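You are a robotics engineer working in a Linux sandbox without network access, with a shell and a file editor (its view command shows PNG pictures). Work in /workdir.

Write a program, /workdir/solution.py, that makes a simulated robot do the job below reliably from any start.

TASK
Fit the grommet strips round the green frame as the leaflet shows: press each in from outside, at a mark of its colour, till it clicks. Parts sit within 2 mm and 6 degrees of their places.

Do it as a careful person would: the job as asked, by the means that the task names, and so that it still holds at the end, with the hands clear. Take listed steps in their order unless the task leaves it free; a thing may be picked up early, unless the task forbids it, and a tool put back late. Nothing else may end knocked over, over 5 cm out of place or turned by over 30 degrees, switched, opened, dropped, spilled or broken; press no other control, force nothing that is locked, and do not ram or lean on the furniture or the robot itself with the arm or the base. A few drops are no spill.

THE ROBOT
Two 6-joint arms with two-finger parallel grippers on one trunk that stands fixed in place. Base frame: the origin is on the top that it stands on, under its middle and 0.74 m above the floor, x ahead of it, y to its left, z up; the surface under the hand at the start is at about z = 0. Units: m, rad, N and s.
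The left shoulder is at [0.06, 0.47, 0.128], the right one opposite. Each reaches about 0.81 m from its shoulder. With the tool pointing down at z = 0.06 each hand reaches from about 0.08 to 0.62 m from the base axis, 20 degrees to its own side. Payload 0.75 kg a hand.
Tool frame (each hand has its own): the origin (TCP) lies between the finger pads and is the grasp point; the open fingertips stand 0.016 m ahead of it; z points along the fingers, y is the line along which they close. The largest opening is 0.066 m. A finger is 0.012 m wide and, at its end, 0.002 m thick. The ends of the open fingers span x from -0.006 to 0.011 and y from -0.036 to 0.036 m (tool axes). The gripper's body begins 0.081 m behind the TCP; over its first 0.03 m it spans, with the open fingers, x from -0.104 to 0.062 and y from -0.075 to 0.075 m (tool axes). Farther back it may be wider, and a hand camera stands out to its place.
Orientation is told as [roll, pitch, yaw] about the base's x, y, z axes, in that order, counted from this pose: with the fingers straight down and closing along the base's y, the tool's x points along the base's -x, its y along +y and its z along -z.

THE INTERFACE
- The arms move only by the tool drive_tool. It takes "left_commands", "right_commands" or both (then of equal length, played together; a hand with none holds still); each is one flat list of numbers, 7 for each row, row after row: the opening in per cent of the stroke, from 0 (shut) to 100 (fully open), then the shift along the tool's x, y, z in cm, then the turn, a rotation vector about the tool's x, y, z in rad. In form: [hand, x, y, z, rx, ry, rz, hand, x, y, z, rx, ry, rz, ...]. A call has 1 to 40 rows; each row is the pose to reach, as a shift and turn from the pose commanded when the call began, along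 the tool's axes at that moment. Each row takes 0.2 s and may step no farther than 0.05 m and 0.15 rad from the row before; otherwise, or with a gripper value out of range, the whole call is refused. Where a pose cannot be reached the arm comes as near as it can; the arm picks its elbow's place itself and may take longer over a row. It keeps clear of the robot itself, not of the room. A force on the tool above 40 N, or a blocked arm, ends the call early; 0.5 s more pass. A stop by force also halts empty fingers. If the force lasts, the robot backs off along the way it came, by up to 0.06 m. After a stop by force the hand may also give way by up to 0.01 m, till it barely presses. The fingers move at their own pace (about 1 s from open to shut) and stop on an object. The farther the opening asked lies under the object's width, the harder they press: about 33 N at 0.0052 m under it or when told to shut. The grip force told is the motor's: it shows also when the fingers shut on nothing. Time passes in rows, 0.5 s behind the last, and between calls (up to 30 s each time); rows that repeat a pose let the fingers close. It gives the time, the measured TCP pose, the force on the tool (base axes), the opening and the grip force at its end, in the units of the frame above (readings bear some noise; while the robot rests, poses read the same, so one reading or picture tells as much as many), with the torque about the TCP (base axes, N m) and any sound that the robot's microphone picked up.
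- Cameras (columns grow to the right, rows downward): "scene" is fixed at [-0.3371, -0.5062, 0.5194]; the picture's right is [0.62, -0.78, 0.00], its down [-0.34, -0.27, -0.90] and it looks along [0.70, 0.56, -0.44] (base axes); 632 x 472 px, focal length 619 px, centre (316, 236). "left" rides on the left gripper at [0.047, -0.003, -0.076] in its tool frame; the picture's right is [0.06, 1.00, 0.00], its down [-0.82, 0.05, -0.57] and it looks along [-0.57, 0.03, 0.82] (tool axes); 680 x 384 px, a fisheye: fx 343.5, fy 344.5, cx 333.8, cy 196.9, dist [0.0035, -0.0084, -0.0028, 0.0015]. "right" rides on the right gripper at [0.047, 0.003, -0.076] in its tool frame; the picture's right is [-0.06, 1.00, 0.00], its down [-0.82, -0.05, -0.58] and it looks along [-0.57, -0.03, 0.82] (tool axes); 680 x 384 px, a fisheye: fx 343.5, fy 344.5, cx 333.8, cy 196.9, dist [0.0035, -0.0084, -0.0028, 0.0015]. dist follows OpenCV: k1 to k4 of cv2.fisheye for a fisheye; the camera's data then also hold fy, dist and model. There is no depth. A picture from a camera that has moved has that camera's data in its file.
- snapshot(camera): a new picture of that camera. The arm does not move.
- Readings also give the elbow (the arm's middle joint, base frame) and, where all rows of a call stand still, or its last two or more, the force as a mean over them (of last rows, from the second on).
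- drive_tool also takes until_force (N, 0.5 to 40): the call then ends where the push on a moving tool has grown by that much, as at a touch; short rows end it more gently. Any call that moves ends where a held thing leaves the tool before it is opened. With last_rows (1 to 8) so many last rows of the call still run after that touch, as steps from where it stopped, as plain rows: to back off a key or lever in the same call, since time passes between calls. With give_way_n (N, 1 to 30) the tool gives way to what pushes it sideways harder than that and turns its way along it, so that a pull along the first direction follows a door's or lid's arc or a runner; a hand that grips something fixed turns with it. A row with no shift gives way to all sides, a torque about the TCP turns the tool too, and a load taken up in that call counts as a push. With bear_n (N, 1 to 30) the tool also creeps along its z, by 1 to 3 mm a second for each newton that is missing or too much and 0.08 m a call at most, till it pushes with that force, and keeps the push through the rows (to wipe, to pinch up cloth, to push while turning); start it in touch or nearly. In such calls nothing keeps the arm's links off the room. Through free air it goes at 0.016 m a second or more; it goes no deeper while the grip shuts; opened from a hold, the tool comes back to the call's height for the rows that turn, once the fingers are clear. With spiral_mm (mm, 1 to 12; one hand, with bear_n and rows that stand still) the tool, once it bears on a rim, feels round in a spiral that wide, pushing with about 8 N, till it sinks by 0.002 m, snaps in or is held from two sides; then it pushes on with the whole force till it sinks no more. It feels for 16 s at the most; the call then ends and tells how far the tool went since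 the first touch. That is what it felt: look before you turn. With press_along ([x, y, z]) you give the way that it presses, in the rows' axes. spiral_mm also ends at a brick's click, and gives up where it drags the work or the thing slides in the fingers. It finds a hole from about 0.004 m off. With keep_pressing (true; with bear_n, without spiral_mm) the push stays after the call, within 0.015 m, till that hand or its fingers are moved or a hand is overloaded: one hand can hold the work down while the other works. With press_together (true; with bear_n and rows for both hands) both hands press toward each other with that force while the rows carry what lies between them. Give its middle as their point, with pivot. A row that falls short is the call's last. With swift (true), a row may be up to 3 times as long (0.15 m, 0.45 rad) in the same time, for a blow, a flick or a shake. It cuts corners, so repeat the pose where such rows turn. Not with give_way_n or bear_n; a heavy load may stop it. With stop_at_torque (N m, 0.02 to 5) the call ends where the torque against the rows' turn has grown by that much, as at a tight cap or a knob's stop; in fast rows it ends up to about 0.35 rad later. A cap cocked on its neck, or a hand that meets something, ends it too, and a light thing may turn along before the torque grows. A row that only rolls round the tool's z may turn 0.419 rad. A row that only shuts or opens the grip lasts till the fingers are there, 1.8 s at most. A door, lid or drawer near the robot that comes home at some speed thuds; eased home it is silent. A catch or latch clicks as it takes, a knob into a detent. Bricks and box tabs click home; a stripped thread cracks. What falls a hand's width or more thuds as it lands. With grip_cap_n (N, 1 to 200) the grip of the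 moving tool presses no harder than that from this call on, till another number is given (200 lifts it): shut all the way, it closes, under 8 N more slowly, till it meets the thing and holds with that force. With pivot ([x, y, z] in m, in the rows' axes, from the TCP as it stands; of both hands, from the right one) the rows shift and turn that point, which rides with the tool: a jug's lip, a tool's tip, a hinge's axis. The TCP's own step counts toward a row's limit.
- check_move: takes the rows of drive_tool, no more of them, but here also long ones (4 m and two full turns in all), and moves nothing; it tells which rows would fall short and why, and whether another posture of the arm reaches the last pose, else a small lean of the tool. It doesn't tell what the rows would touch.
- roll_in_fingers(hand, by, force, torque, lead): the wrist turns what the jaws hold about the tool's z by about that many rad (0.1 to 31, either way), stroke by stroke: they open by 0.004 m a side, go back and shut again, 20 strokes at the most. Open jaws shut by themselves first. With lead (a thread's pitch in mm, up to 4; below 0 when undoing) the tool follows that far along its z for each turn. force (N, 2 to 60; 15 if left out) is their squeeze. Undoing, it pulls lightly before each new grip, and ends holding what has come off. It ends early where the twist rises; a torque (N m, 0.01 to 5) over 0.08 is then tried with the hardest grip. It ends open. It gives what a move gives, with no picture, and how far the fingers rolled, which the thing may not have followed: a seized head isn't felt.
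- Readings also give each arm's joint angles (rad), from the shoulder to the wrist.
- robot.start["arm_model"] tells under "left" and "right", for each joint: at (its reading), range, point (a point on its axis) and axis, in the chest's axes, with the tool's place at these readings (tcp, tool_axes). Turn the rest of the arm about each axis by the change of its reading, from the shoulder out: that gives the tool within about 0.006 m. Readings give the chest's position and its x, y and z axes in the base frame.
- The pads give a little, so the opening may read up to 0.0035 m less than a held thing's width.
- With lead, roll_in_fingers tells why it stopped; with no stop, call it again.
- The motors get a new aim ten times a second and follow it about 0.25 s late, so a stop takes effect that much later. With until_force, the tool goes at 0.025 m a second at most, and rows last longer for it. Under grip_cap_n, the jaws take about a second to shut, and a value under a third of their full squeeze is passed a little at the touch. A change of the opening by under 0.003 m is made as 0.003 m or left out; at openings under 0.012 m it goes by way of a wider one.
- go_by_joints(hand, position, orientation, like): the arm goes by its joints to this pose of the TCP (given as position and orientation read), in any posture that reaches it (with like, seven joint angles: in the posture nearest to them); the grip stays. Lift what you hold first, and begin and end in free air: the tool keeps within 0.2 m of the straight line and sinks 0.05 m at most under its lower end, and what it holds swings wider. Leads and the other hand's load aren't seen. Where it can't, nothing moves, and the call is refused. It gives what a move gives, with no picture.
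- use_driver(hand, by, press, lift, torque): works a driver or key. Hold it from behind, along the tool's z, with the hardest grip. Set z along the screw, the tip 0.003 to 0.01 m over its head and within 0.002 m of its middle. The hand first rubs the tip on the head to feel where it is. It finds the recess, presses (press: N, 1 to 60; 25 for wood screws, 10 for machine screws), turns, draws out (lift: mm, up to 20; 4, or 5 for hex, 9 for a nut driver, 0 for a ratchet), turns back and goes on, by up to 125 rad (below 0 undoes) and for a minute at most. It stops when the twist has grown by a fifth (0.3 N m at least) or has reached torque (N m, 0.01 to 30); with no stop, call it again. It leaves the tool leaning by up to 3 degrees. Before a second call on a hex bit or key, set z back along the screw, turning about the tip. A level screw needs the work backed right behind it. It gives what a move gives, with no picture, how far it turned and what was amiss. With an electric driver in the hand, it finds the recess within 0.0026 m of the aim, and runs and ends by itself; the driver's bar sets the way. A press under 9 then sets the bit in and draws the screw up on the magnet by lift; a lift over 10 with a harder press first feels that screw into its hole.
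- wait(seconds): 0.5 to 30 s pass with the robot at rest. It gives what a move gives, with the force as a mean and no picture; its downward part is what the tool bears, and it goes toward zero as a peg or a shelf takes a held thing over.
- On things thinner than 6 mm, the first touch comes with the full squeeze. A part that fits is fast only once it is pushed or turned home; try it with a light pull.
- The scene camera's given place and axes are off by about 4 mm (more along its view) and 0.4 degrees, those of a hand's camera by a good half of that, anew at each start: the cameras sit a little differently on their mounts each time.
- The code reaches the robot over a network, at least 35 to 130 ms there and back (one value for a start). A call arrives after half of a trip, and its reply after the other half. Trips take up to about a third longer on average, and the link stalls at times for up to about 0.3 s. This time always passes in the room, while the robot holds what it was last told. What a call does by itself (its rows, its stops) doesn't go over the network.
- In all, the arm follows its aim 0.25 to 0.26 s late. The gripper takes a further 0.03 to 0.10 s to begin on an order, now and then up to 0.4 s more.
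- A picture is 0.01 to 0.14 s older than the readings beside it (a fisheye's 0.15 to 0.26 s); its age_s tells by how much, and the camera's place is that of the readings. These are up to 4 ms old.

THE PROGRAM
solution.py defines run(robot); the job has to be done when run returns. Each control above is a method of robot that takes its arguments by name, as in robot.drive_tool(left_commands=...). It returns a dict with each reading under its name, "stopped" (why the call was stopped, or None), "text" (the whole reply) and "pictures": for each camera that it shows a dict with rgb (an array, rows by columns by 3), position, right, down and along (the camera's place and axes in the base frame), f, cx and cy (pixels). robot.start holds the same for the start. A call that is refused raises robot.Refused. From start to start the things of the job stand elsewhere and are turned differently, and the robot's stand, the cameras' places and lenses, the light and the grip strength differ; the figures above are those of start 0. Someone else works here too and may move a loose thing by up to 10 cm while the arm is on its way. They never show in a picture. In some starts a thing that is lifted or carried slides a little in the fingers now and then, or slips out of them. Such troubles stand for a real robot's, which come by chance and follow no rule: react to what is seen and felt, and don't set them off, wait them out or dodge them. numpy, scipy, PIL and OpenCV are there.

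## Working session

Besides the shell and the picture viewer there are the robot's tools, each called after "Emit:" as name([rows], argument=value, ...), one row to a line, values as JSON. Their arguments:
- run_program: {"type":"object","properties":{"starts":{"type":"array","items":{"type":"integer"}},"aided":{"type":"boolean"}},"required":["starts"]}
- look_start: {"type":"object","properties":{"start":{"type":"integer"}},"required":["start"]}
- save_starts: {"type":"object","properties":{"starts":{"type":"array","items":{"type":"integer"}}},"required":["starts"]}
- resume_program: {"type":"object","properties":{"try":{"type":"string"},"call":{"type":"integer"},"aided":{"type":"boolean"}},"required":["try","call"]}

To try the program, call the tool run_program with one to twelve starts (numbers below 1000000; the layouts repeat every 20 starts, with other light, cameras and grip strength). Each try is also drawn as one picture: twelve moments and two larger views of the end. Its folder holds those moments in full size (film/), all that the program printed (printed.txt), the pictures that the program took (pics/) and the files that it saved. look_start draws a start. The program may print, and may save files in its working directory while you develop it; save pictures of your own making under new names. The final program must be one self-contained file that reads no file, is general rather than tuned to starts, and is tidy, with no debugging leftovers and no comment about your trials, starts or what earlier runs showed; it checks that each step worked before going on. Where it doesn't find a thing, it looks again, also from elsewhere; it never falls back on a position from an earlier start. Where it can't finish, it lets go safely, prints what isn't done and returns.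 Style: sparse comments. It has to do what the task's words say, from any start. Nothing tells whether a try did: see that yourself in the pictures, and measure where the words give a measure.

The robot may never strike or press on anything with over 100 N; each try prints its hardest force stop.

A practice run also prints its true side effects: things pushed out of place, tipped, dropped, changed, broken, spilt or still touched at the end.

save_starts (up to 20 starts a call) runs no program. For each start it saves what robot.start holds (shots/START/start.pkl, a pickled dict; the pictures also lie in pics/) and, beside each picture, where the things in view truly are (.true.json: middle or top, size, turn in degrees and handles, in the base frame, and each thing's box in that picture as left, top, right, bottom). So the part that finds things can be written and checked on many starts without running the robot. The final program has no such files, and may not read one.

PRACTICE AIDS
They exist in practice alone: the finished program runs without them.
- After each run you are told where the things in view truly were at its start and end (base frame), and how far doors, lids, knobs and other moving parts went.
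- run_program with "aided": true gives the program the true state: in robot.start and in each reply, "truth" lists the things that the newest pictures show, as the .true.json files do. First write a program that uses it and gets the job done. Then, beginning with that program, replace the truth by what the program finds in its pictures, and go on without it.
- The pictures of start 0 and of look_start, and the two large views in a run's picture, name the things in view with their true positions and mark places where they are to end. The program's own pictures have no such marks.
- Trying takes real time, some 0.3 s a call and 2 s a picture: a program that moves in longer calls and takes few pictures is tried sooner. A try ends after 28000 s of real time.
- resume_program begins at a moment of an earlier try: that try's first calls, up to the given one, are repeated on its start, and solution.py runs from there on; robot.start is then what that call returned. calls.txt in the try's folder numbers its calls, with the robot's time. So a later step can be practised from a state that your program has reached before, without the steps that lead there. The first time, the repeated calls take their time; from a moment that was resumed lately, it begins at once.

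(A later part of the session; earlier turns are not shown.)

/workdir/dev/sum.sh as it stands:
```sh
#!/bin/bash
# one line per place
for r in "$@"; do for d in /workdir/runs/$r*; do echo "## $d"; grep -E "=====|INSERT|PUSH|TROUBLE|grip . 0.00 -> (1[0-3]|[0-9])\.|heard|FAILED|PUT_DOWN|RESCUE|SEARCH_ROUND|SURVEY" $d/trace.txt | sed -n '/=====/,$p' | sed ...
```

```bash
cd /workdir; W=300 dev/sum.sh 038; grep KEPT runs/038*/trace.txt | awk '{print $1,$2,$3,$4,$5,$6}' | grep -v True | head
```

```text
## /workdir/runs/038_start13

22 50 black 23 v l P1.03 @0.38 *snap w12.40
71 161 black 29 SR r P10.30 @0.16 P10.75 @0.16 P10.02 @0.16 P10.50 @0.16 P2.46 @0.16 *snap w12.40
152 323 black 35 r P2.38 *snap w12.40
185 390 black -35 r P1.75 *snap w12.40
212 443 black -29 r P1.79 *snap w12.40
242 505 black -23 r P1.90 *snap w12.40
271 567 yellow 17.50 v l P1.08 @0.31 *snap w11.50
317 675 yellow 12.50 v l P1.30 *snap w11.50
363 779 yellow -17.50 r P1.96 *snap w11.50
393 843 yellow -12.50 v l P2.29 *snap w11.50
441 948 red 8 v l P1.62 *snap w11.10
498 1074 red 4 v l P10.86 @-0.12 P10.39 @-0.12 P1.86 *snap w11.10
564 1212 red -8 v l P2.14 *snap w11.10
608 1305 red -4 v l P2.86 *snap w11.10

## /workdir/runs/038_start2

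24 57 black 23 v l P3.21 @0.24 *snap w12.50
82 196 black 29 v l P1.31 @0.28 *snap w12.50
137 326 black 35 r P2.52 *snap w12.50
167 390 black -35 r P2.17 *snap w12.50
205 469 black -29 r P1.99 *snap w12.50
243 555 black -23 r P1.71 *snap w12.50
278 634 yellow 17.50 v l P2.25 @0.09 *snap w11.40
324 741 yellow 12.50 v l P2.51 @-0.11 *snap w11.70
379 863 yellow -17.50 v l P1.59 *snap w11.70
431 975 yellow -12.50 v l P1.80 *snap w11.70
484 1083 red 8 v l P2.59 @-0.11 *snap w11.20
535 1198 red 4 v l P1.97 *snap w11.20
588 1319 red -8 v l P2.08 *snap w11.20
638 1420 red -4 v l P10.03 @-0.11 P9.14 @-0.11 P2.62 @-0.10 *snap w11.20

## /workdir/runs/038_start3

24 55 black 23 v l P3.00 @0.06 *snap w12.60
70 164 black 29 r P8.10 P8.86 @-0.19 P9.77 @-0.18 P9.98 @-0.19 P9.97 P9.98 @-0.19 P9.78 @-0.18 P10.50 @-0.19 [the pegs did not find their holes] v r P8.90 @-0.25 P1.67 @-0.25 *snap w12.60
212 445 black 35 r P10.07 P10.01 P8.51 P10.68 Pinf P10.61 P2.55 *snap w12.60
286 570 black -35 r P1.99 *snap w12.60
317 634 black -29 r P2.22 *snap w12.60
352 705 black -23 r P1.68 *snap w12.60
383 773 yellow 17.50 v v l P10.95 @-0.12 P3.34 *snap w11.50
452 923 yellow 12.50 v l P3.38 *snap w11.80
501 1033 yellow -17.50 v l P2.89 w12.80 *snap w11.80
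558 1152 yellow -12.50 v l P2.76 @-0.12 *snap w11.80
608 1258 red 8 v l P3.59 *snap w11.10
664 1385 red 4 v l P3.12 @-0.12 *snap w11.10
716 1496 red -8 v l P10.33 P10.50 P3.32 @-0.12 *snap w11.10
775 1611 red -4 v l P9.77 P10.08 @-0.11 P2.69 @-0.11 *snap w11.10

## /workdir/runs/038_start7

24 56 black 23 v l Pinf @0.05 P2.94 @0.06 *snap w12.70
77 177 black 29 r P1.96 *snap w12.40
107 241 black 35 r P2.07 *snap w12.40
139 305 black -35 r P2.05 *snap w12.40
169 368 black -29 r P1.64 *snap w12.40
198 429 black -23 r P2.27 *snap w12.40
226 489 yellow 17.50 v l P3.03 *snap w11.80
274 598 yellow 12.50 v l P10.03 @-0.12 P9.62 P2.74 @-0.11 *snap w11.50
337 729 yellow -17.50 v l P2.27 *snap w11.50
384 829 yellow -12.50 v l P2.29 *snap w11.50
433 936 red 8 v l P3.32 *snap w11.20
478 1040 red 4 v l P2.83 *snap w11.20
524 1144 red -8 v l P2.31 *snap w11.20
576 1252 red -4 v l P2.90 *snap w11.20
```

View /workdir/runs/038_start3/film.png

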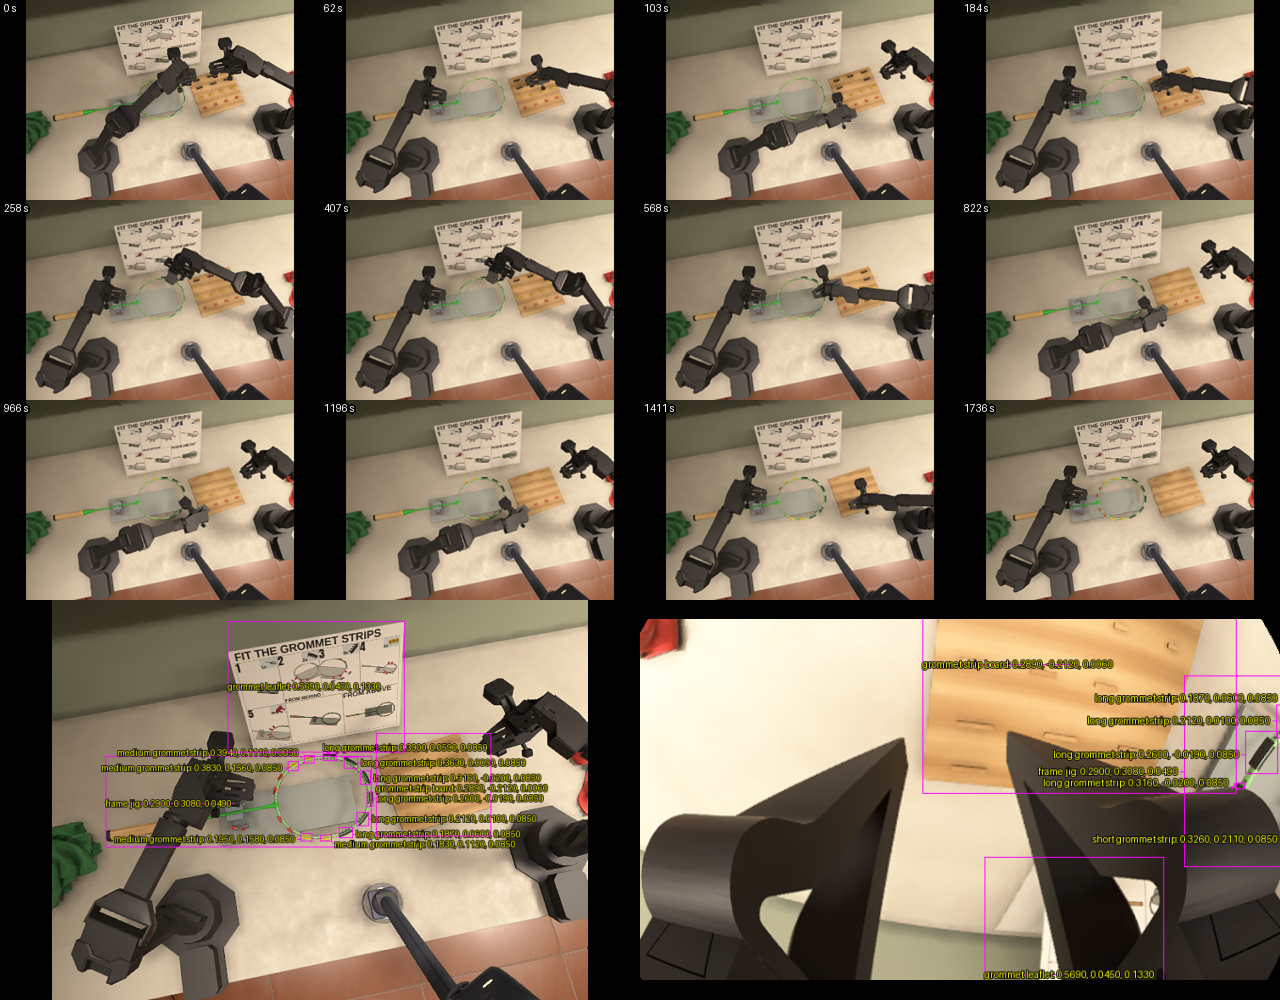

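Emit:
run_program(starts=[26,39,28,30,32,35,34,21])

```text
start 26: the program ran to its end; ended at 1452 s after 669 calls; force stops 0; side effects: none; picture: runs/039_start26/film.png
truly, at the start (base frame, m): frame jig middle [0.36, 0.247, 0.049], turned -95.0 degrees; short grommet strip middle [0.255, -0.364, 0.013], turned -89.0 degrees; short grommet strip middle [0.254, -0.302, 0.013], turned -89.0 degrees; medium grommet strip middle [0.313, -0.363, 0.013], turned -89.0 degrees; medium grommet strip middle [0.312, -0.301, 0.013], turned -89.0 degrees; long grommet strip middle [0.37, -0.35, 0.013], turned -89.0 degrees; long grommet strip middle [0.369, -0.268, 0.013], turned -89.0 degrees; long grommet strip middle [0.367, -0.187, 0.013], turned -89.0 degrees; long grommet strip middle [0.415, -0.35, 0.013], turned -89.0 degrees; long grommet strip middle [0.414, -0.268, 0.013], turned -89.0 degrees; long grommet strip middle [0.412, -0.186, 0.013], turned -89.0 degrees; medium grommet strip middle [0.311, -0.239, 0.013], turned -89.0 degrees; medium grommet strip middle [0.31, -0.177, 0.013], turned -89.0 degrees; short grommet strip middle [0.253, -0.24, 0.013], turned -89.0 degrees; short grommet strip middle [0.252, -0.178, 0.013], turned -89.0 degrees; grommet strip board middle [0.321, -0.269, 0.006], turned -89.0 degrees
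truly, at the end (base frame, m): frame jig middle [0.359, 0.246, 0.049], turned -96.0 degrees; short grommet strip middle [0.312, 0.153, 0.085], turned -165.0 degrees; short grommet strip middle [0.278, 0.137, 0.085], turned -143.0 degrees; medium grommet strip middle [0.25, 0.105, 0.085], turned -120.0 degrees; medium grommet strip middle [0.234, 0.06, 0.085], turned -100.0 degrees; long grommet strip middle [0.298, -0.078, 0.085], turned -21.0 degrees; long grommet strip middle [0.354, -0.083, 0.085], turned 9.0 degrees; long grommet strip middle [0.404, -0.059, 0.085], turned 42.0 degrees; long grommet strip middle [0.233, 0.009, 0.085], turned -82.0 degrees; long grommet strip middle [0.435, -0.012, 0.085], turned 70.0 degrees; long grommet strip middle [0.254, -0.044, 0.085], turned -54.0 degrees; medium grommet strip middle [0.437, 0.086, 0.085], turned 109.0 degrees; medium grommet strip middle [0.444, 0.039, 0.085], turned 89.0 degrees; short grommet strip middle [0.386, 0.146, 0.085], turned 154.0 degrees; short grommet strip middle [0.416, 0.123, 0.085], turned 131.0 degrees; grommet strip board middle [0.321, -0.269, 0.006], turned -89.0 degrees
calls 669 sim 1452.3 real 682 cpu 31 done 14 troubles 0

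start 39: the program ran to its end; ended at 1463 s after 674 calls; force stops 0; side effects: none; picture: runs/039_start39/film.png
truly, at the start (base frame, m): frame jig middle [0.29, 0.259, 0.049], turned -90.0 degrees; short grommet strip middle [0.208, -0.363, 0.013], turned -90.0 degrees; short grommet strip middle [0.208, -0.301, 0.013], turned -90.0 degrees; medium grommet strip middle [0.266, -0.363, 0.013], turned -90.0 degrees; medium grommet strip middle [0.266, -0.301, 0.013], turned -90.0 degrees; long grommet strip middle [0.323, -0.352, 0.013], turned -90.0 degrees; long grommet strip middle [0.323, -0.27, 0.013], turned -90.0 degrees; long grommet strip middle [0.323, -0.188, 0.013], turned -90.0 degrees; long grommet strip middle [0.368, -0.352, 0.013], turned -90.0 degrees; long grommet strip middle [0.368, -0.27, 0.013], turned -90.0 degrees; long grommet strip middle [0.368, -0.188, 0.013], turned -90.0 degrees; medium grommet strip middle [0.266, -0.239, 0.013], turned -90.0 degrees; medium grommet strip middle [0.266, -0.177, 0.013], turned -90.0 degrees; short grommet strip middle [0.208, -0.239, 0.013], turned -90.0 degrees; short grommet strip middle [0.208, -0.177, 0.013], turned -90.0 degrees; grommet leaflet middle [0.565, -0.009, 0.133], turned -92.0 degrees
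truly, at the end (base frame, m): frame jig middle [0.29, 0.259, 0.049], turned -90.0 degrees; short grommet strip middle [0.252, 0.162, 0.085], turned -160.0 degrees; short grommet strip middle [0.22, 0.142, 0.085], turned -137.0 degrees; medium grommet strip middle [0.195, 0.107, 0.085], turned -115.0 degrees; medium grommet strip middle [0.184, 0.062, 0.085], turned -95.0 degrees; long grommet strip middle [0.187, 0.01, 0.085], turned -76.0 degrees; long grommet strip middle [0.213, -0.04, 0.085], turned -48.0 degrees; long grommet strip middle [0.39, 0.009, 0.085], turned 76.0 degrees; long grommet strip middle [0.316, -0.07, 0.085], turned 15.0 degrees; long grommet strip middle [0.364, -0.04, 0.085], turned 48.0 degrees; long grommet strip middle [0.26, -0.069, 0.085], turned -15.0 degrees; medium grommet strip middle [0.394, 0.061, 0.085], turned 94.0 degrees; short grommet strip middle [0.327, 0.161, 0.085], turned 159.0 degrees; short grommet strip middle [0.359, 0.141, 0.085], turned 137.0 degrees; grommet strip board middle [0.275, -0.27, 0.006], turned -90.0 degrees; grommet leaflet middle [0.565, -0.009, 0.133], turned -92.0 degrees
calls 674 sim 1462.9 real 685 cpu 32 done 14 troubles 0

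start 28: the program ran to its end; ended at 1484 s after 723 calls; force stops 0; side effects: none; picture: runs/039_start28/film.png
truly, at the start (base frame, m): frame jig middle [0.34, 0.309, 0.049], turned -90.0 degrees; short grommet strip middle [0.258, -0.313, 0.013], turned -90.0 degrees; short grommet strip middle [0.258, -0.251, 0.013], turned -90.0 degrees; medium grommet strip middle [0.316, -0.313, 0.013], turned -90.0 degrees; medium grommet strip middle [0.316, -0.251, 0.013], turned -90.0 degrees; long grommet strip middle [0.373, -0.302, 0.013], turned -90.0 degrees; long grommet strip middle [0.373, -0.22, 0.013], turned -90.0 degrees; long grommet strip middle [0.373, -0.138, 0.013], turned -90.0 degrees; long grommet strip middle [0.418, -0.302, 0.013], turned -90.0 degrees; long grommet strip middle [0.418, -0.22, 0.013], turned -90.0 degrees; long grommet strip middle [0.418, -0.138, 0.013], turned -90.0 degrees; medium grommet strip middle [0.316, -0.189, 0.013], turned -90.0 degrees; medium grommet strip middle [0.316, -0.127, 0.013], turned -90.0 degrees; short grommet strip middle [0.258, -0.189, 0.013], turned -90.0 degrees; short grommet strip middle [0.258, -0.127, 0.013], turned -90.0 degrees; grommet strip board middle [0.325, -0.22, 0.006], turned -90.0 degrees
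truly, at the end (base frame, m): frame jig middle [0.336, 0.308, 0.049], turned -93.0 degrees; short grommet strip middle [0.293, 0.213, 0.085], turned -163.0 degrees; short grommet strip middle [0.26, 0.196, 0.085], turned -141.0 degrees; medium grommet strip middle [0.234, 0.162, 0.085], turned -118.0 degrees; medium grommet strip middle [0.219, 0.118, 0.085], turned -98.0 degrees; long grommet strip middle [0.394, 0.006, 0.085], turned 45.0 degrees; long grommet strip middle [0.289, -0.018, 0.085], turned -18.0 degrees; long grommet strip middle [0.243, 0.015, 0.085], turned -52.0 degrees; long grommet strip middle [0.423, 0.054, 0.085], turned 73.0 degrees; long grommet strip middle [0.345, -0.021, 0.085], turned 11.0 degrees; long grommet strip middle [0.22, 0.066, 0.085], turned -79.0 degrees; medium grommet strip middle [0.43, 0.105, 0.085], turned 91.0 degrees; short grommet strip middle [0.368, 0.209, 0.085], turned 156.0 degrees; grommet strip board middle [0.325, -0.222, 0.006], turned -90.0 degrees; grommet leaflet middle [0.605, 0.062, 0.133], turned -89.0 degrees; red towel middle [0.288, -0.698, 0.023], its own corners [[0.374, -0.681, 0.003], [0.332, -0.752, 0.003], [0.347, -0.774, 0.013], [0.167, -0.596, 0.011]], 23% lying open
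The black strip for hole 29: the left arm cannot reach its goal.
calls 723 sim 1483.6 real 729 cpu 44 done 14 troubles 1

start 30: the program ran to its end; ended at 1421 s after 672 calls; force stops 0; side effects: none; picture: runs/039_start30/film.png
truly, at the start (base frame, m): frame jig middle [0.29, 0.309, 0.049], turned -90.0 degrees; short grommet strip middle [0.215, -0.312, 0.013], turned -86.0 degrees; short grommet strip middle [0.21, -0.25, 0.013], turned -86.0 degrees; medium grommet strip middle [0.273, -0.307, 0.013], turned -86.0 degrees; medium grommet strip middle [0.268, -0.246, 0.013], turned -86.0 degrees; long grommet strip middle [0.329, -0.292, 0.013], turned -86.0 degrees; long grommet strip middle [0.323, -0.211, 0.013], turned -86.0 degrees; long grommet strip middle [0.317, -0.129, 0.013], turned -86.0 degrees; long grommet strip middle [0.374, -0.289, 0.013], turned -86.0 degrees; long grommet strip middle [0.368, -0.207, 0.013], turned -86.0 degrees; long grommet strip middle [0.362, -0.126, 0.013], turned -86.0 degrees; medium grommet strip middle [0.264, -0.184, 0.013], turned -86.0 degrees; medium grommet strip middle [0.259, -0.122, 0.013], turned -86.0 degrees; short grommet strip middle [0.206, -0.188, 0.013], turned -86.0 degrees; short grommet strip middle [0.201, -0.126, 0.013], turned -86.0 degrees; grommet strip board middle [0.275, -0.214, 0.006], turned -86.0 degrees
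truly, at the end (base frame, m): frame jig middle [0.29, 0.309, 0.049], turned -90.0 degrees; short grommet strip middle [0.253, 0.212, 0.085], turned -160.0 degrees; short grommet strip middle [0.22, 0.192, 0.085], turned -137.0 degrees; medium grommet strip middle [0.196, 0.157, 0.085], turned -115.0 degrees; medium grommet strip middle [0.184, 0.112, 0.085], turned -95.0 degrees; long grommet strip middle [0.188, 0.06, 0.085], turned -76.0 degrees; long grommet strip middle [0.391, 0.06, 0.085], turned 76.0 degrees; long grommet strip middle [0.365, 0.01, 0.085], turned 48.0 degrees; long grommet strip middle [0.318, -0.019, 0.085], turned 15.0 degrees; long grommet strip middle [0.262, -0.019, 0.085], turned -15.0 degrees; long grommet strip middle [0.214, 0.01, 0.085], turned -48.0 degrees; short grommet strip middle [0.327, 0.212, 0.085], turned 159.0 degrees; grommet strip board middle [0.275, -0.214, 0.006], turned -86.0 degrees; grommet leaflet middle [0.554, 0.049, 0.133], turned -91.0 degrees; red towel middle [0.238, -0.698, 0.023], its own corners [[0.324, -0.681, 0.003], [0.282, -0.752, 0.003], [0.297, -0.774, 0.013], [0.117, -0.596, 0.011]], 23% lying open
calls 672 sim 1420.5 real 697 cpu 42 done 14 troubles 0

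start 32: the program ran to its end; ended at 1421 s after 641 calls; force stops 0; side effects: none; picture: runs/039_start32/film.png
truly, at the start (base frame, m): frame jig middle [0.29, 0.309, 0.049], turned -90.0 degrees; short grommet strip middle [0.208, -0.313, 0.013], turned -90.0 degrees; short grommet strip middle [0.208, -0.251, 0.013], turned -90.0 degrees; medium grommet strip middle [0.266, -0.313, 0.013], turned -90.0 degrees; medium grommet strip middle [0.266, -0.251, 0.013], turned -90.0 degrees; long grommet strip middle [0.323, -0.302, 0.013], turned -90.0 degrees; long grommet strip middle [0.323, -0.22, 0.013], turned -90.0 degrees; long grommet strip middle [0.323, -0.138, 0.013], turned -90.0 degrees; long grommet strip middle [0.368, -0.302, 0.013], turned -90.0 degrees; long grommet strip middle [0.368, -0.22, 0.013], turned -90.0 degrees; long grommet strip middle [0.368, -0.138, 0.013], turned -90.0 degrees; medium grommet strip middle [0.266, -0.189, 0.013], turned -90.0 degrees; medium grommet strip middle [0.266, -0.127, 0.013], turned -90.0 degrees; short grommet strip middle [0.208, -0.189, 0.013], turned -90.0 degrees; short grommet strip middle [0.208, -0.127, 0.013], turned -90.0 degrees; grommet leaflet middle [0.554, 0.019, 0.133], turned -89.0 degrees
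truly, at the end (base frame, m): frame jig middle [0.29, 0.309, 0.049], turned -90.0 degrees; short grommet strip middle [0.253, 0.212, 0.085], turned -159.0 degrees; short grommet strip middle [0.221, 0.192, 0.085], turned -137.0 degrees; medium grommet strip middle [0.196, 0.157, 0.085], turned -115.0 degrees; medium grommet strip middle [0.384, 0.157, 0.085], turned 115.0 degrees; long grommet strip middle [0.214, 0.01, 0.085], turned -48.0 degrees; long grommet strip middle [0.391, 0.06, 0.085], turned 76.0 degrees; long grommet strip middle [0.366, 0.01, 0.085], turned 48.0 degrees; long grommet strip middle [0.318, -0.019, 0.085], turned 15.0 degrees; long grommet strip middle [0.262, -0.019, 0.085], turned -15.0 degrees; long grommet strip middle [0.189, 0.06, 0.085], turned -76.0 degrees; medium grommet strip middle [0.185, 0.112, 0.085], turned -95.0 degrees; medium grommet strip middle [0.395, 0.112, 0.085], turned 95.0 degrees; short grommet strip middle [0.327, 0.212, 0.085], turned 159.0 degrees; short grommet strip middle [0.359, 0.192, 0.085], turned 137.0 degrees; grommet strip board middle [0.275, -0.22, 0.006], turned -90.0 degrees
calls 641 sim 1420.5 real 657 cpu 36 done 14 troubles 0

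start 35: the program ran to its end; ended at 1444 s after 639 calls; force stops 0; side effects: none; picture: runs/039_start35/film.png
truly, at the start (base frame, m): frame jig middle [0.34, 0.259, 0.049], turned -90.0 degrees; short grommet strip middle [0.266, -0.362, 0.013], turned -91.0 degrees; short grommet strip middle [0.267, -0.3, 0.013], turned -91.0 degrees; medium grommet strip middle [0.324, -0.364, 0.013], turned -91.0 degrees; medium grommet strip middle [0.325, -0.302, 0.013], turned -91.0 degrees; long grommet strip middle [0.381, -0.354, 0.013], turned -91.0 degrees; long grommet strip middle [0.383, -0.272, 0.013], turned -91.0 degrees; long grommet strip middle [0.385, -0.19, 0.013], turned -91.0 degrees; long grommet strip middle [0.426, -0.355, 0.013], turned -91.0 degrees; long grommet strip middle [0.428, -0.273, 0.013], turned -91.0 degrees; long grommet strip middle [0.43, -0.191, 0.013], turned -91.0 degrees; medium grommet strip middle [0.327, -0.24, 0.013], turned -91.0 degrees; medium grommet strip middle [0.328, -0.178, 0.013], turned -91.0 degrees; short grommet strip middle [0.269, -0.238, 0.013], turned -91.0 degrees; short grommet strip middle [0.27, -0.176, 0.013], turned -91.0 degrees; grommet strip board middle [0.335, -0.271, 0.006], turned -91.0 degrees
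truly, at the end (base frame, m): frame jig middle [0.34, 0.259, 0.049], turned -90.0 degrees; short grommet strip middle [0.302, 0.162, 0.085], turned -160.0 degrees; short grommet strip middle [0.27, 0.142, 0.085], turned -137.0 degrees; medium grommet strip middle [0.245, 0.108, 0.085], turned -115.0 degrees; medium grommet strip middle [0.234, 0.062, 0.085], turned -95.0 degrees; long grommet strip middle [0.44, 0.01, 0.085], turned 76.0 degrees; long grommet strip middle [0.367, -0.069, 0.085], turned 15.0 degrees; long grommet strip middle [0.263, -0.04, 0.085], turned -48.0 degrees; long grommet strip middle [0.237, 0.01, 0.085], turned -76.0 degrees; long grommet strip middle [0.414, -0.04, 0.085], turned 48.0 degrees; long grommet strip middle [0.311, -0.069, 0.085], turned -15.0 degrees; medium grommet strip middle [0.444, 0.061, 0.085], turned 94.0 degrees; medium grommet strip middle [0.433, 0.107, 0.085], turned 115.0 degrees; short grommet strip middle [0.377, 0.162, 0.085], turned 159.0 degrees; grommet strip board middle [0.335, -0.271, 0.006], turned -91.0 degrees; grommet leaflet middle [0.607, -0.019, 0.133], turned -90.0 degrees
calls 639 sim 1443.6 real 662 cpu 31 done 14 troubles 0

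start 34: the program ran to its end; ended at 1806 s after 882 calls; force stops 0; side effects: none; picture: runs/039_start34/film.png
truly, at the start (base frame, m): frame jig middle [0.34, 0.309, 0.049], turned -90.0 degrees; short grommet strip middle [0.258, -0.313, 0.013], turned -90.0 degrees; short grommet strip middle [0.258, -0.251, 0.013], turned -90.0 degrees; medium grommet strip middle [0.316, -0.313, 0.013], turned -90.0 degrees; medium grommet strip middle [0.316, -0.251, 0.013], turned -90.0 degrees; long grommet strip middle [0.373, -0.302, 0.013], turned -90.0 degrees; long grommet strip middle [0.373, -0.22, 0.013], turned -90.0 degrees; long grommet strip middle [0.373, -0.138, 0.013], turned -90.0 degrees; long grommet strip middle [0.418, -0.302, 0.013], turned -90.0 degrees; long grommet strip middle [0.418, -0.22, 0.013], turned -90.0 degrees; long grommet strip middle [0.418, -0.138, 0.013], turned -90.0 degrees; medium grommet strip middle [0.316, -0.189, 0.013], turned -90.0 degrees; medium grommet strip middle [0.316, -0.127, 0.013], turned -90.0 degrees; short grommet strip middle [0.258, -0.189, 0.013], turned -90.0 degrees; short grommet strip middle [0.258, -0.127, 0.013], turned -90.0 degrees; grommet strip board middle [0.325, -0.22, 0.006], turned -90.0 degrees
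truly, at the end (base frame, m): frame jig middle [0.339, 0.308, 0.049], turned -91.0 degrees; short grommet strip middle [0.301, 0.212, 0.085], turned -160.0 degrees; short grommet strip middle [0.269, 0.192, 0.085], turned -138.0 degrees; medium grommet strip middle [0.232, 0.112, 0.085], turned -95.0 degrees; medium grommet strip middle [0.431, 0.156, 0.085], turned 114.0 degrees; long grommet strip middle [0.412, 0.009, 0.085], turned 48.0 degrees; long grommet strip middle [0.438, 0.059, 0.085], turned 75.0 degrees; long grommet strip middle [0.364, -0.02, 0.085], turned 14.0 degrees; long grommet strip middle [0.26, 0.011, 0.085], turned -49.0 degrees; long grommet strip middle [0.308, -0.019, 0.085], turned -16.0 degrees; long grommet strip middle [0.235, 0.061, 0.085], turned -77.0 degrees; medium grommet strip middle [0.442, 0.11, 0.085], turned 94.0 degrees; medium grommet strip middle [0.244, 0.158, 0.085], turned -115.0 degrees; short grommet strip middle [0.375, 0.211, 0.085], turned 159.0 degrees; short grommet strip middle [0.407, 0.191, 0.085], turned 136.0 degrees; grommet strip board middle [0.325, -0.22, 0.006], turned -90.0 degrees
The red strip for hole 4: the pegs did not find their holes.
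calls 882 sim 1805.9 real 853 cpu 44 done 14 troubles 1

start 21: the program ran to its end; ended at 1457 s after 689 calls; force stops 0; side effects: none; picture: runs/039_start21/film.png
truly, at the start (base frame, m): frame jig middle [0.34, 0.309, 0.049], turned -90.0 degrees; short grommet strip middle [0.258, -0.313, 0.013], turned -90.0 degrees; short grommet strip middle [0.258, -0.251, 0.013], turned -90.0 degrees; medium grommet strip middle [0.316, -0.313, 0.013], turned -90.0 degrees; medium grommet strip middle [0.316, -0.251, 0.013], turned -90.0 degrees; long grommet strip middle [0.373, -0.302, 0.013], turned -90.0 degrees; long grommet strip middle [0.373, -0.22, 0.013], turned -90.0 degrees; long grommet strip middle [0.373, -0.138, 0.013], turned -90.0 degrees; long grommet strip middle [0.418, -0.302, 0.013], turned -90.0 degrees; long grommet strip middle [0.418, -0.22, 0.013], turned -90.0 degrees; long grommet strip middle [0.418, -0.138, 0.013], turned -90.0 degrees; medium grommet strip middle [0.316, -0.189, 0.013], turned -90.0 degrees; medium grommet strip middle [0.316, -0.127, 0.013], turned -90.0 degrees; short grommet strip middle [0.258, -0.189, 0.013], turned -90.0 degrees; short grommet strip middle [0.258, -0.127, 0.013], turned -90.0 degrees; grommet strip board middle [0.325, -0.22, 0.006], turned -90.0 degrees
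truly, at the end (base frame, m): frame jig middle [0.338, 0.307, 0.049], turned -92.0 degrees; short grommet strip middle [0.297, 0.212, 0.085], turned -162.0 degrees; short grommet strip middle [0.372, 0.209, 0.085], turned 157.0 degrees; medium grommet strip middle [0.226, 0.114, 0.085], turned -97.0 degrees; medium grommet strip middle [0.239, 0.159, 0.085], turned -117.0 degrees; long grommet strip middle [0.403, 0.006, 0.085], turned 46.0 degrees; long grommet strip middle [0.252, 0.012, 0.085], turned -50.0 degrees; long grommet strip middle [0.354, -0.021, 0.085], turned 13.0 degrees; long grommet strip middle [0.298, -0.019, 0.085], turned -17.0 degrees; long grommet strip middle [0.228, 0.063, 0.085], turned -78.0 degrees; short grommet strip middle [0.265, 0.193, 0.085], turned -139.0 degrees; grommet strip board middle [0.325, -0.22, 0.006], turned -90.0 degrees; red towel middle [0.288, -0.698, 0.023], its own corners [[0.374, -0.681, 0.003], [0.332, -0.752, 0.003], [0.347, -0.774, 0.013], [0.166, -0.596, 0.011]], 23% lying open
calls 689 sim 1456.6 real 686 cpu 37 done 14 troubles 0
```

```bash
cd /workdir; W=300 dev/sum.sh 039 | awk 'NF>0' | awk '/^##/ {print; next} { n=gsub(/ P/," P"); if (n>1 || /\[/ || /SR/ || /v v/ || /w[0-9.]* .*w[0-9]/) print }'; grep KEPT runs/03[89]*/trace.txt | head -3; grep -c KEPT runs/03[89]*/trace.txt
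```

```text
## /workdir/runs/039_start21
72 162 black 29 SR v l Pinf @0.31 Pinf @0.31 Pinf @0.32 P3.03 @0.22 *snap w12.20
279 587 yellow 17.50 v l P4.19 @0.11 P3.93 @0.11 *snap w11.60
337 713 yellow 12.50 v l P3.13 @-0.10 *snap w11.60
385 818 yellow -17.50 v l P1.68 *snap w11.60
431 915 yellow -12.50 v l P2.20 *snap w11.60
530 1127 red 4 v l P10.61 @-0.11 P10.56 @-0.11 P3.48 @-0.12 *snap w11.20
## /workdir/runs/039_start26
108 247 black 35 r P9.01 P8.69 Pinf P8.86 P2.24 *snap w12.50
273 575 yellow 17.50 v l Pinf @0.32 P2.85 @0.23 *snap w11.70
333 706 yellow 12.50 v l P2.82 @-0.05 *snap w11.30
384 823 yellow -17.50 r P1.49 *snap w11.30
417 895 yellow -12.50 v l P2.44 *snap w11.70
## /workdir/runs/039_start28
24 56 black 23 v l P2.99 @0.24 P3.83 @0.26 *snap w12.40
83 183 black 29 SR v l Pinf @0.30 Pinf @0.30 P9.81 @0.31 Pinf @0.14 Pinf @0.15 Pinf @0.08 [the left arm cannot reach its goal] v l P2.32 @0.30 *snap w12.40
327 668 yellow 17.50 v l P10.50 @-0.07 P2.85 @-0.06 *snap w11.50
383 785 yellow 12.50 v l P3.59 @-0.09 *snap w11.80
435 895 yellow -17.50 v l P1.60 *snap w11.70
481 990 yellow -12.50 v l P1.44 *snap w11.80
## /workdir/runs/039_start30
24 56 black 23 v v l P9.64 @0.07 P3.30 @0.06 *snap w12.60
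93 215 black 29 SR r P8.14 P1.26 @0.01 *snap w12.60
146 319 black 35 r P8.01 P1.46 *snap w12.40
274 576 yellow 17.50 v l P1.80 *snap w11.80
320 679 yellow 12.50 v l P2.39 *snap w11.80
368 786 yellow -17.50 v l P2.54 *snap w12.00
415 888 yellow -12.50 v l P2.50 *snap w12.00
509 1093 red 4 v l P9.87 @-0.21 P10.82 P3.29 *snap w11.20
## /workdir/runs/039_start32
76 185 black 29 r P9.65 P2.03 *snap w12.60
119 281 black 35 r P7.68 P1.69 *snap w12.50
245 549 yellow 17.50 SR v l P1.53 *snap w11.70
297 665 yellow 12.50 v l P1.29 *snap w11.60
343 771 yellow -17.50 v l P2.11 *snap w11.60
389 869 yellow -12.50 v l P2.10 *snap w11.60
436 971 red 8 v v l P1.94 @-0.12 *snap w11.20
## /workdir/runs/039_start34
76 176 black 29 v l Pinf @0.31 P2.80 @0.32 *snap w12.30
138 314 black 35 r P10.19 P9.03 Pinf P8.82 P1.68 *snap w12.30
305 655 yellow 17.50 v l P2.81 @0.08 *snap w11.70
358 774 yellow 12.50 v v l P2.99 *snap w11.40
428 932 yellow -17.50 v l P2.29 *snap w11.40
480 1035 yellow -12.50 v l P1.74 *snap w11.60
532 1147 red 8 v l P10.89 P2.96 *snap w11.20
592 1268 red 4 v l P11.39 P11.50 P10.74 P11.37 P10.97 P11.62 P10.92 P11.46 [the pegs did not find their holes] v l P10.33 P10.72 P11.10 P10.85 P10.05 P11.50 Pinf P2.71 *snap w11.10
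763 1571 red -8 v l P9.70 P2.54 *snap w11.10
## /workdir/runs/039_start35
200 448 black -23 r P9.04 P1.84 *snap w12.60
236 524 yellow 17.50 v l P0.13 @0.32 *snap w11.80
282 638 yellow 12.50 v l P1.35 *snap w11.80
329 749 yellow -17.50 r P8.65 P1.57 *snap w11.80
373 843 yellow -12.50 v l P2.02 *snap w11.50
421 953 red 8 v l P1.78 w12.60 *snap w11.10
481 1092 red 4 v l P9.63 @-0.12 P2.53 @-0.12 *snap w11.50
## /workdir/runs/039_start39
57 122 black 29 r P10.46 P2.46 *snap w12.30
245 518 yellow 17.50 v l P10.01 @-0.07 P2.91 @-0.06 *snap w11.80
312 664 yellow 12.50 v l P2.45 *snap w11.80
357 764 yellow -17.50 r P1.91 *snap w11.50
396 848 yellow -12.50 v l P2.79 *snap w11.50
562 1224 red -8 v l P9.67 P2.84 *snap w11.20
runs/038_start13/trace.txt:  59  130.4   KEPT True 1.00 
runs/038_start13/trace.txt: 142  297.3   KEPT True 0.65 
runs/038_start13/trace.txt: 174  361.3   KEPT True 0.95 
runs/038_start13/trace.txt:14
runs/038_start2/trace.txt:14
runs/038_start3/trace.txt:14
runs/038_start7/trace.txt:14
runs/039_start21/trace.txt:14
runs/039_start26/trace.txt:14
runs/039_start28/trace.txt:15
runs/039_start30/trace.txt:14
runs/039_start32/trace.txt:14
runs/039_start34/trace.txt:14
runs/039_start35/trace.txt:14
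runs/039_start39/trace.txt:14
```

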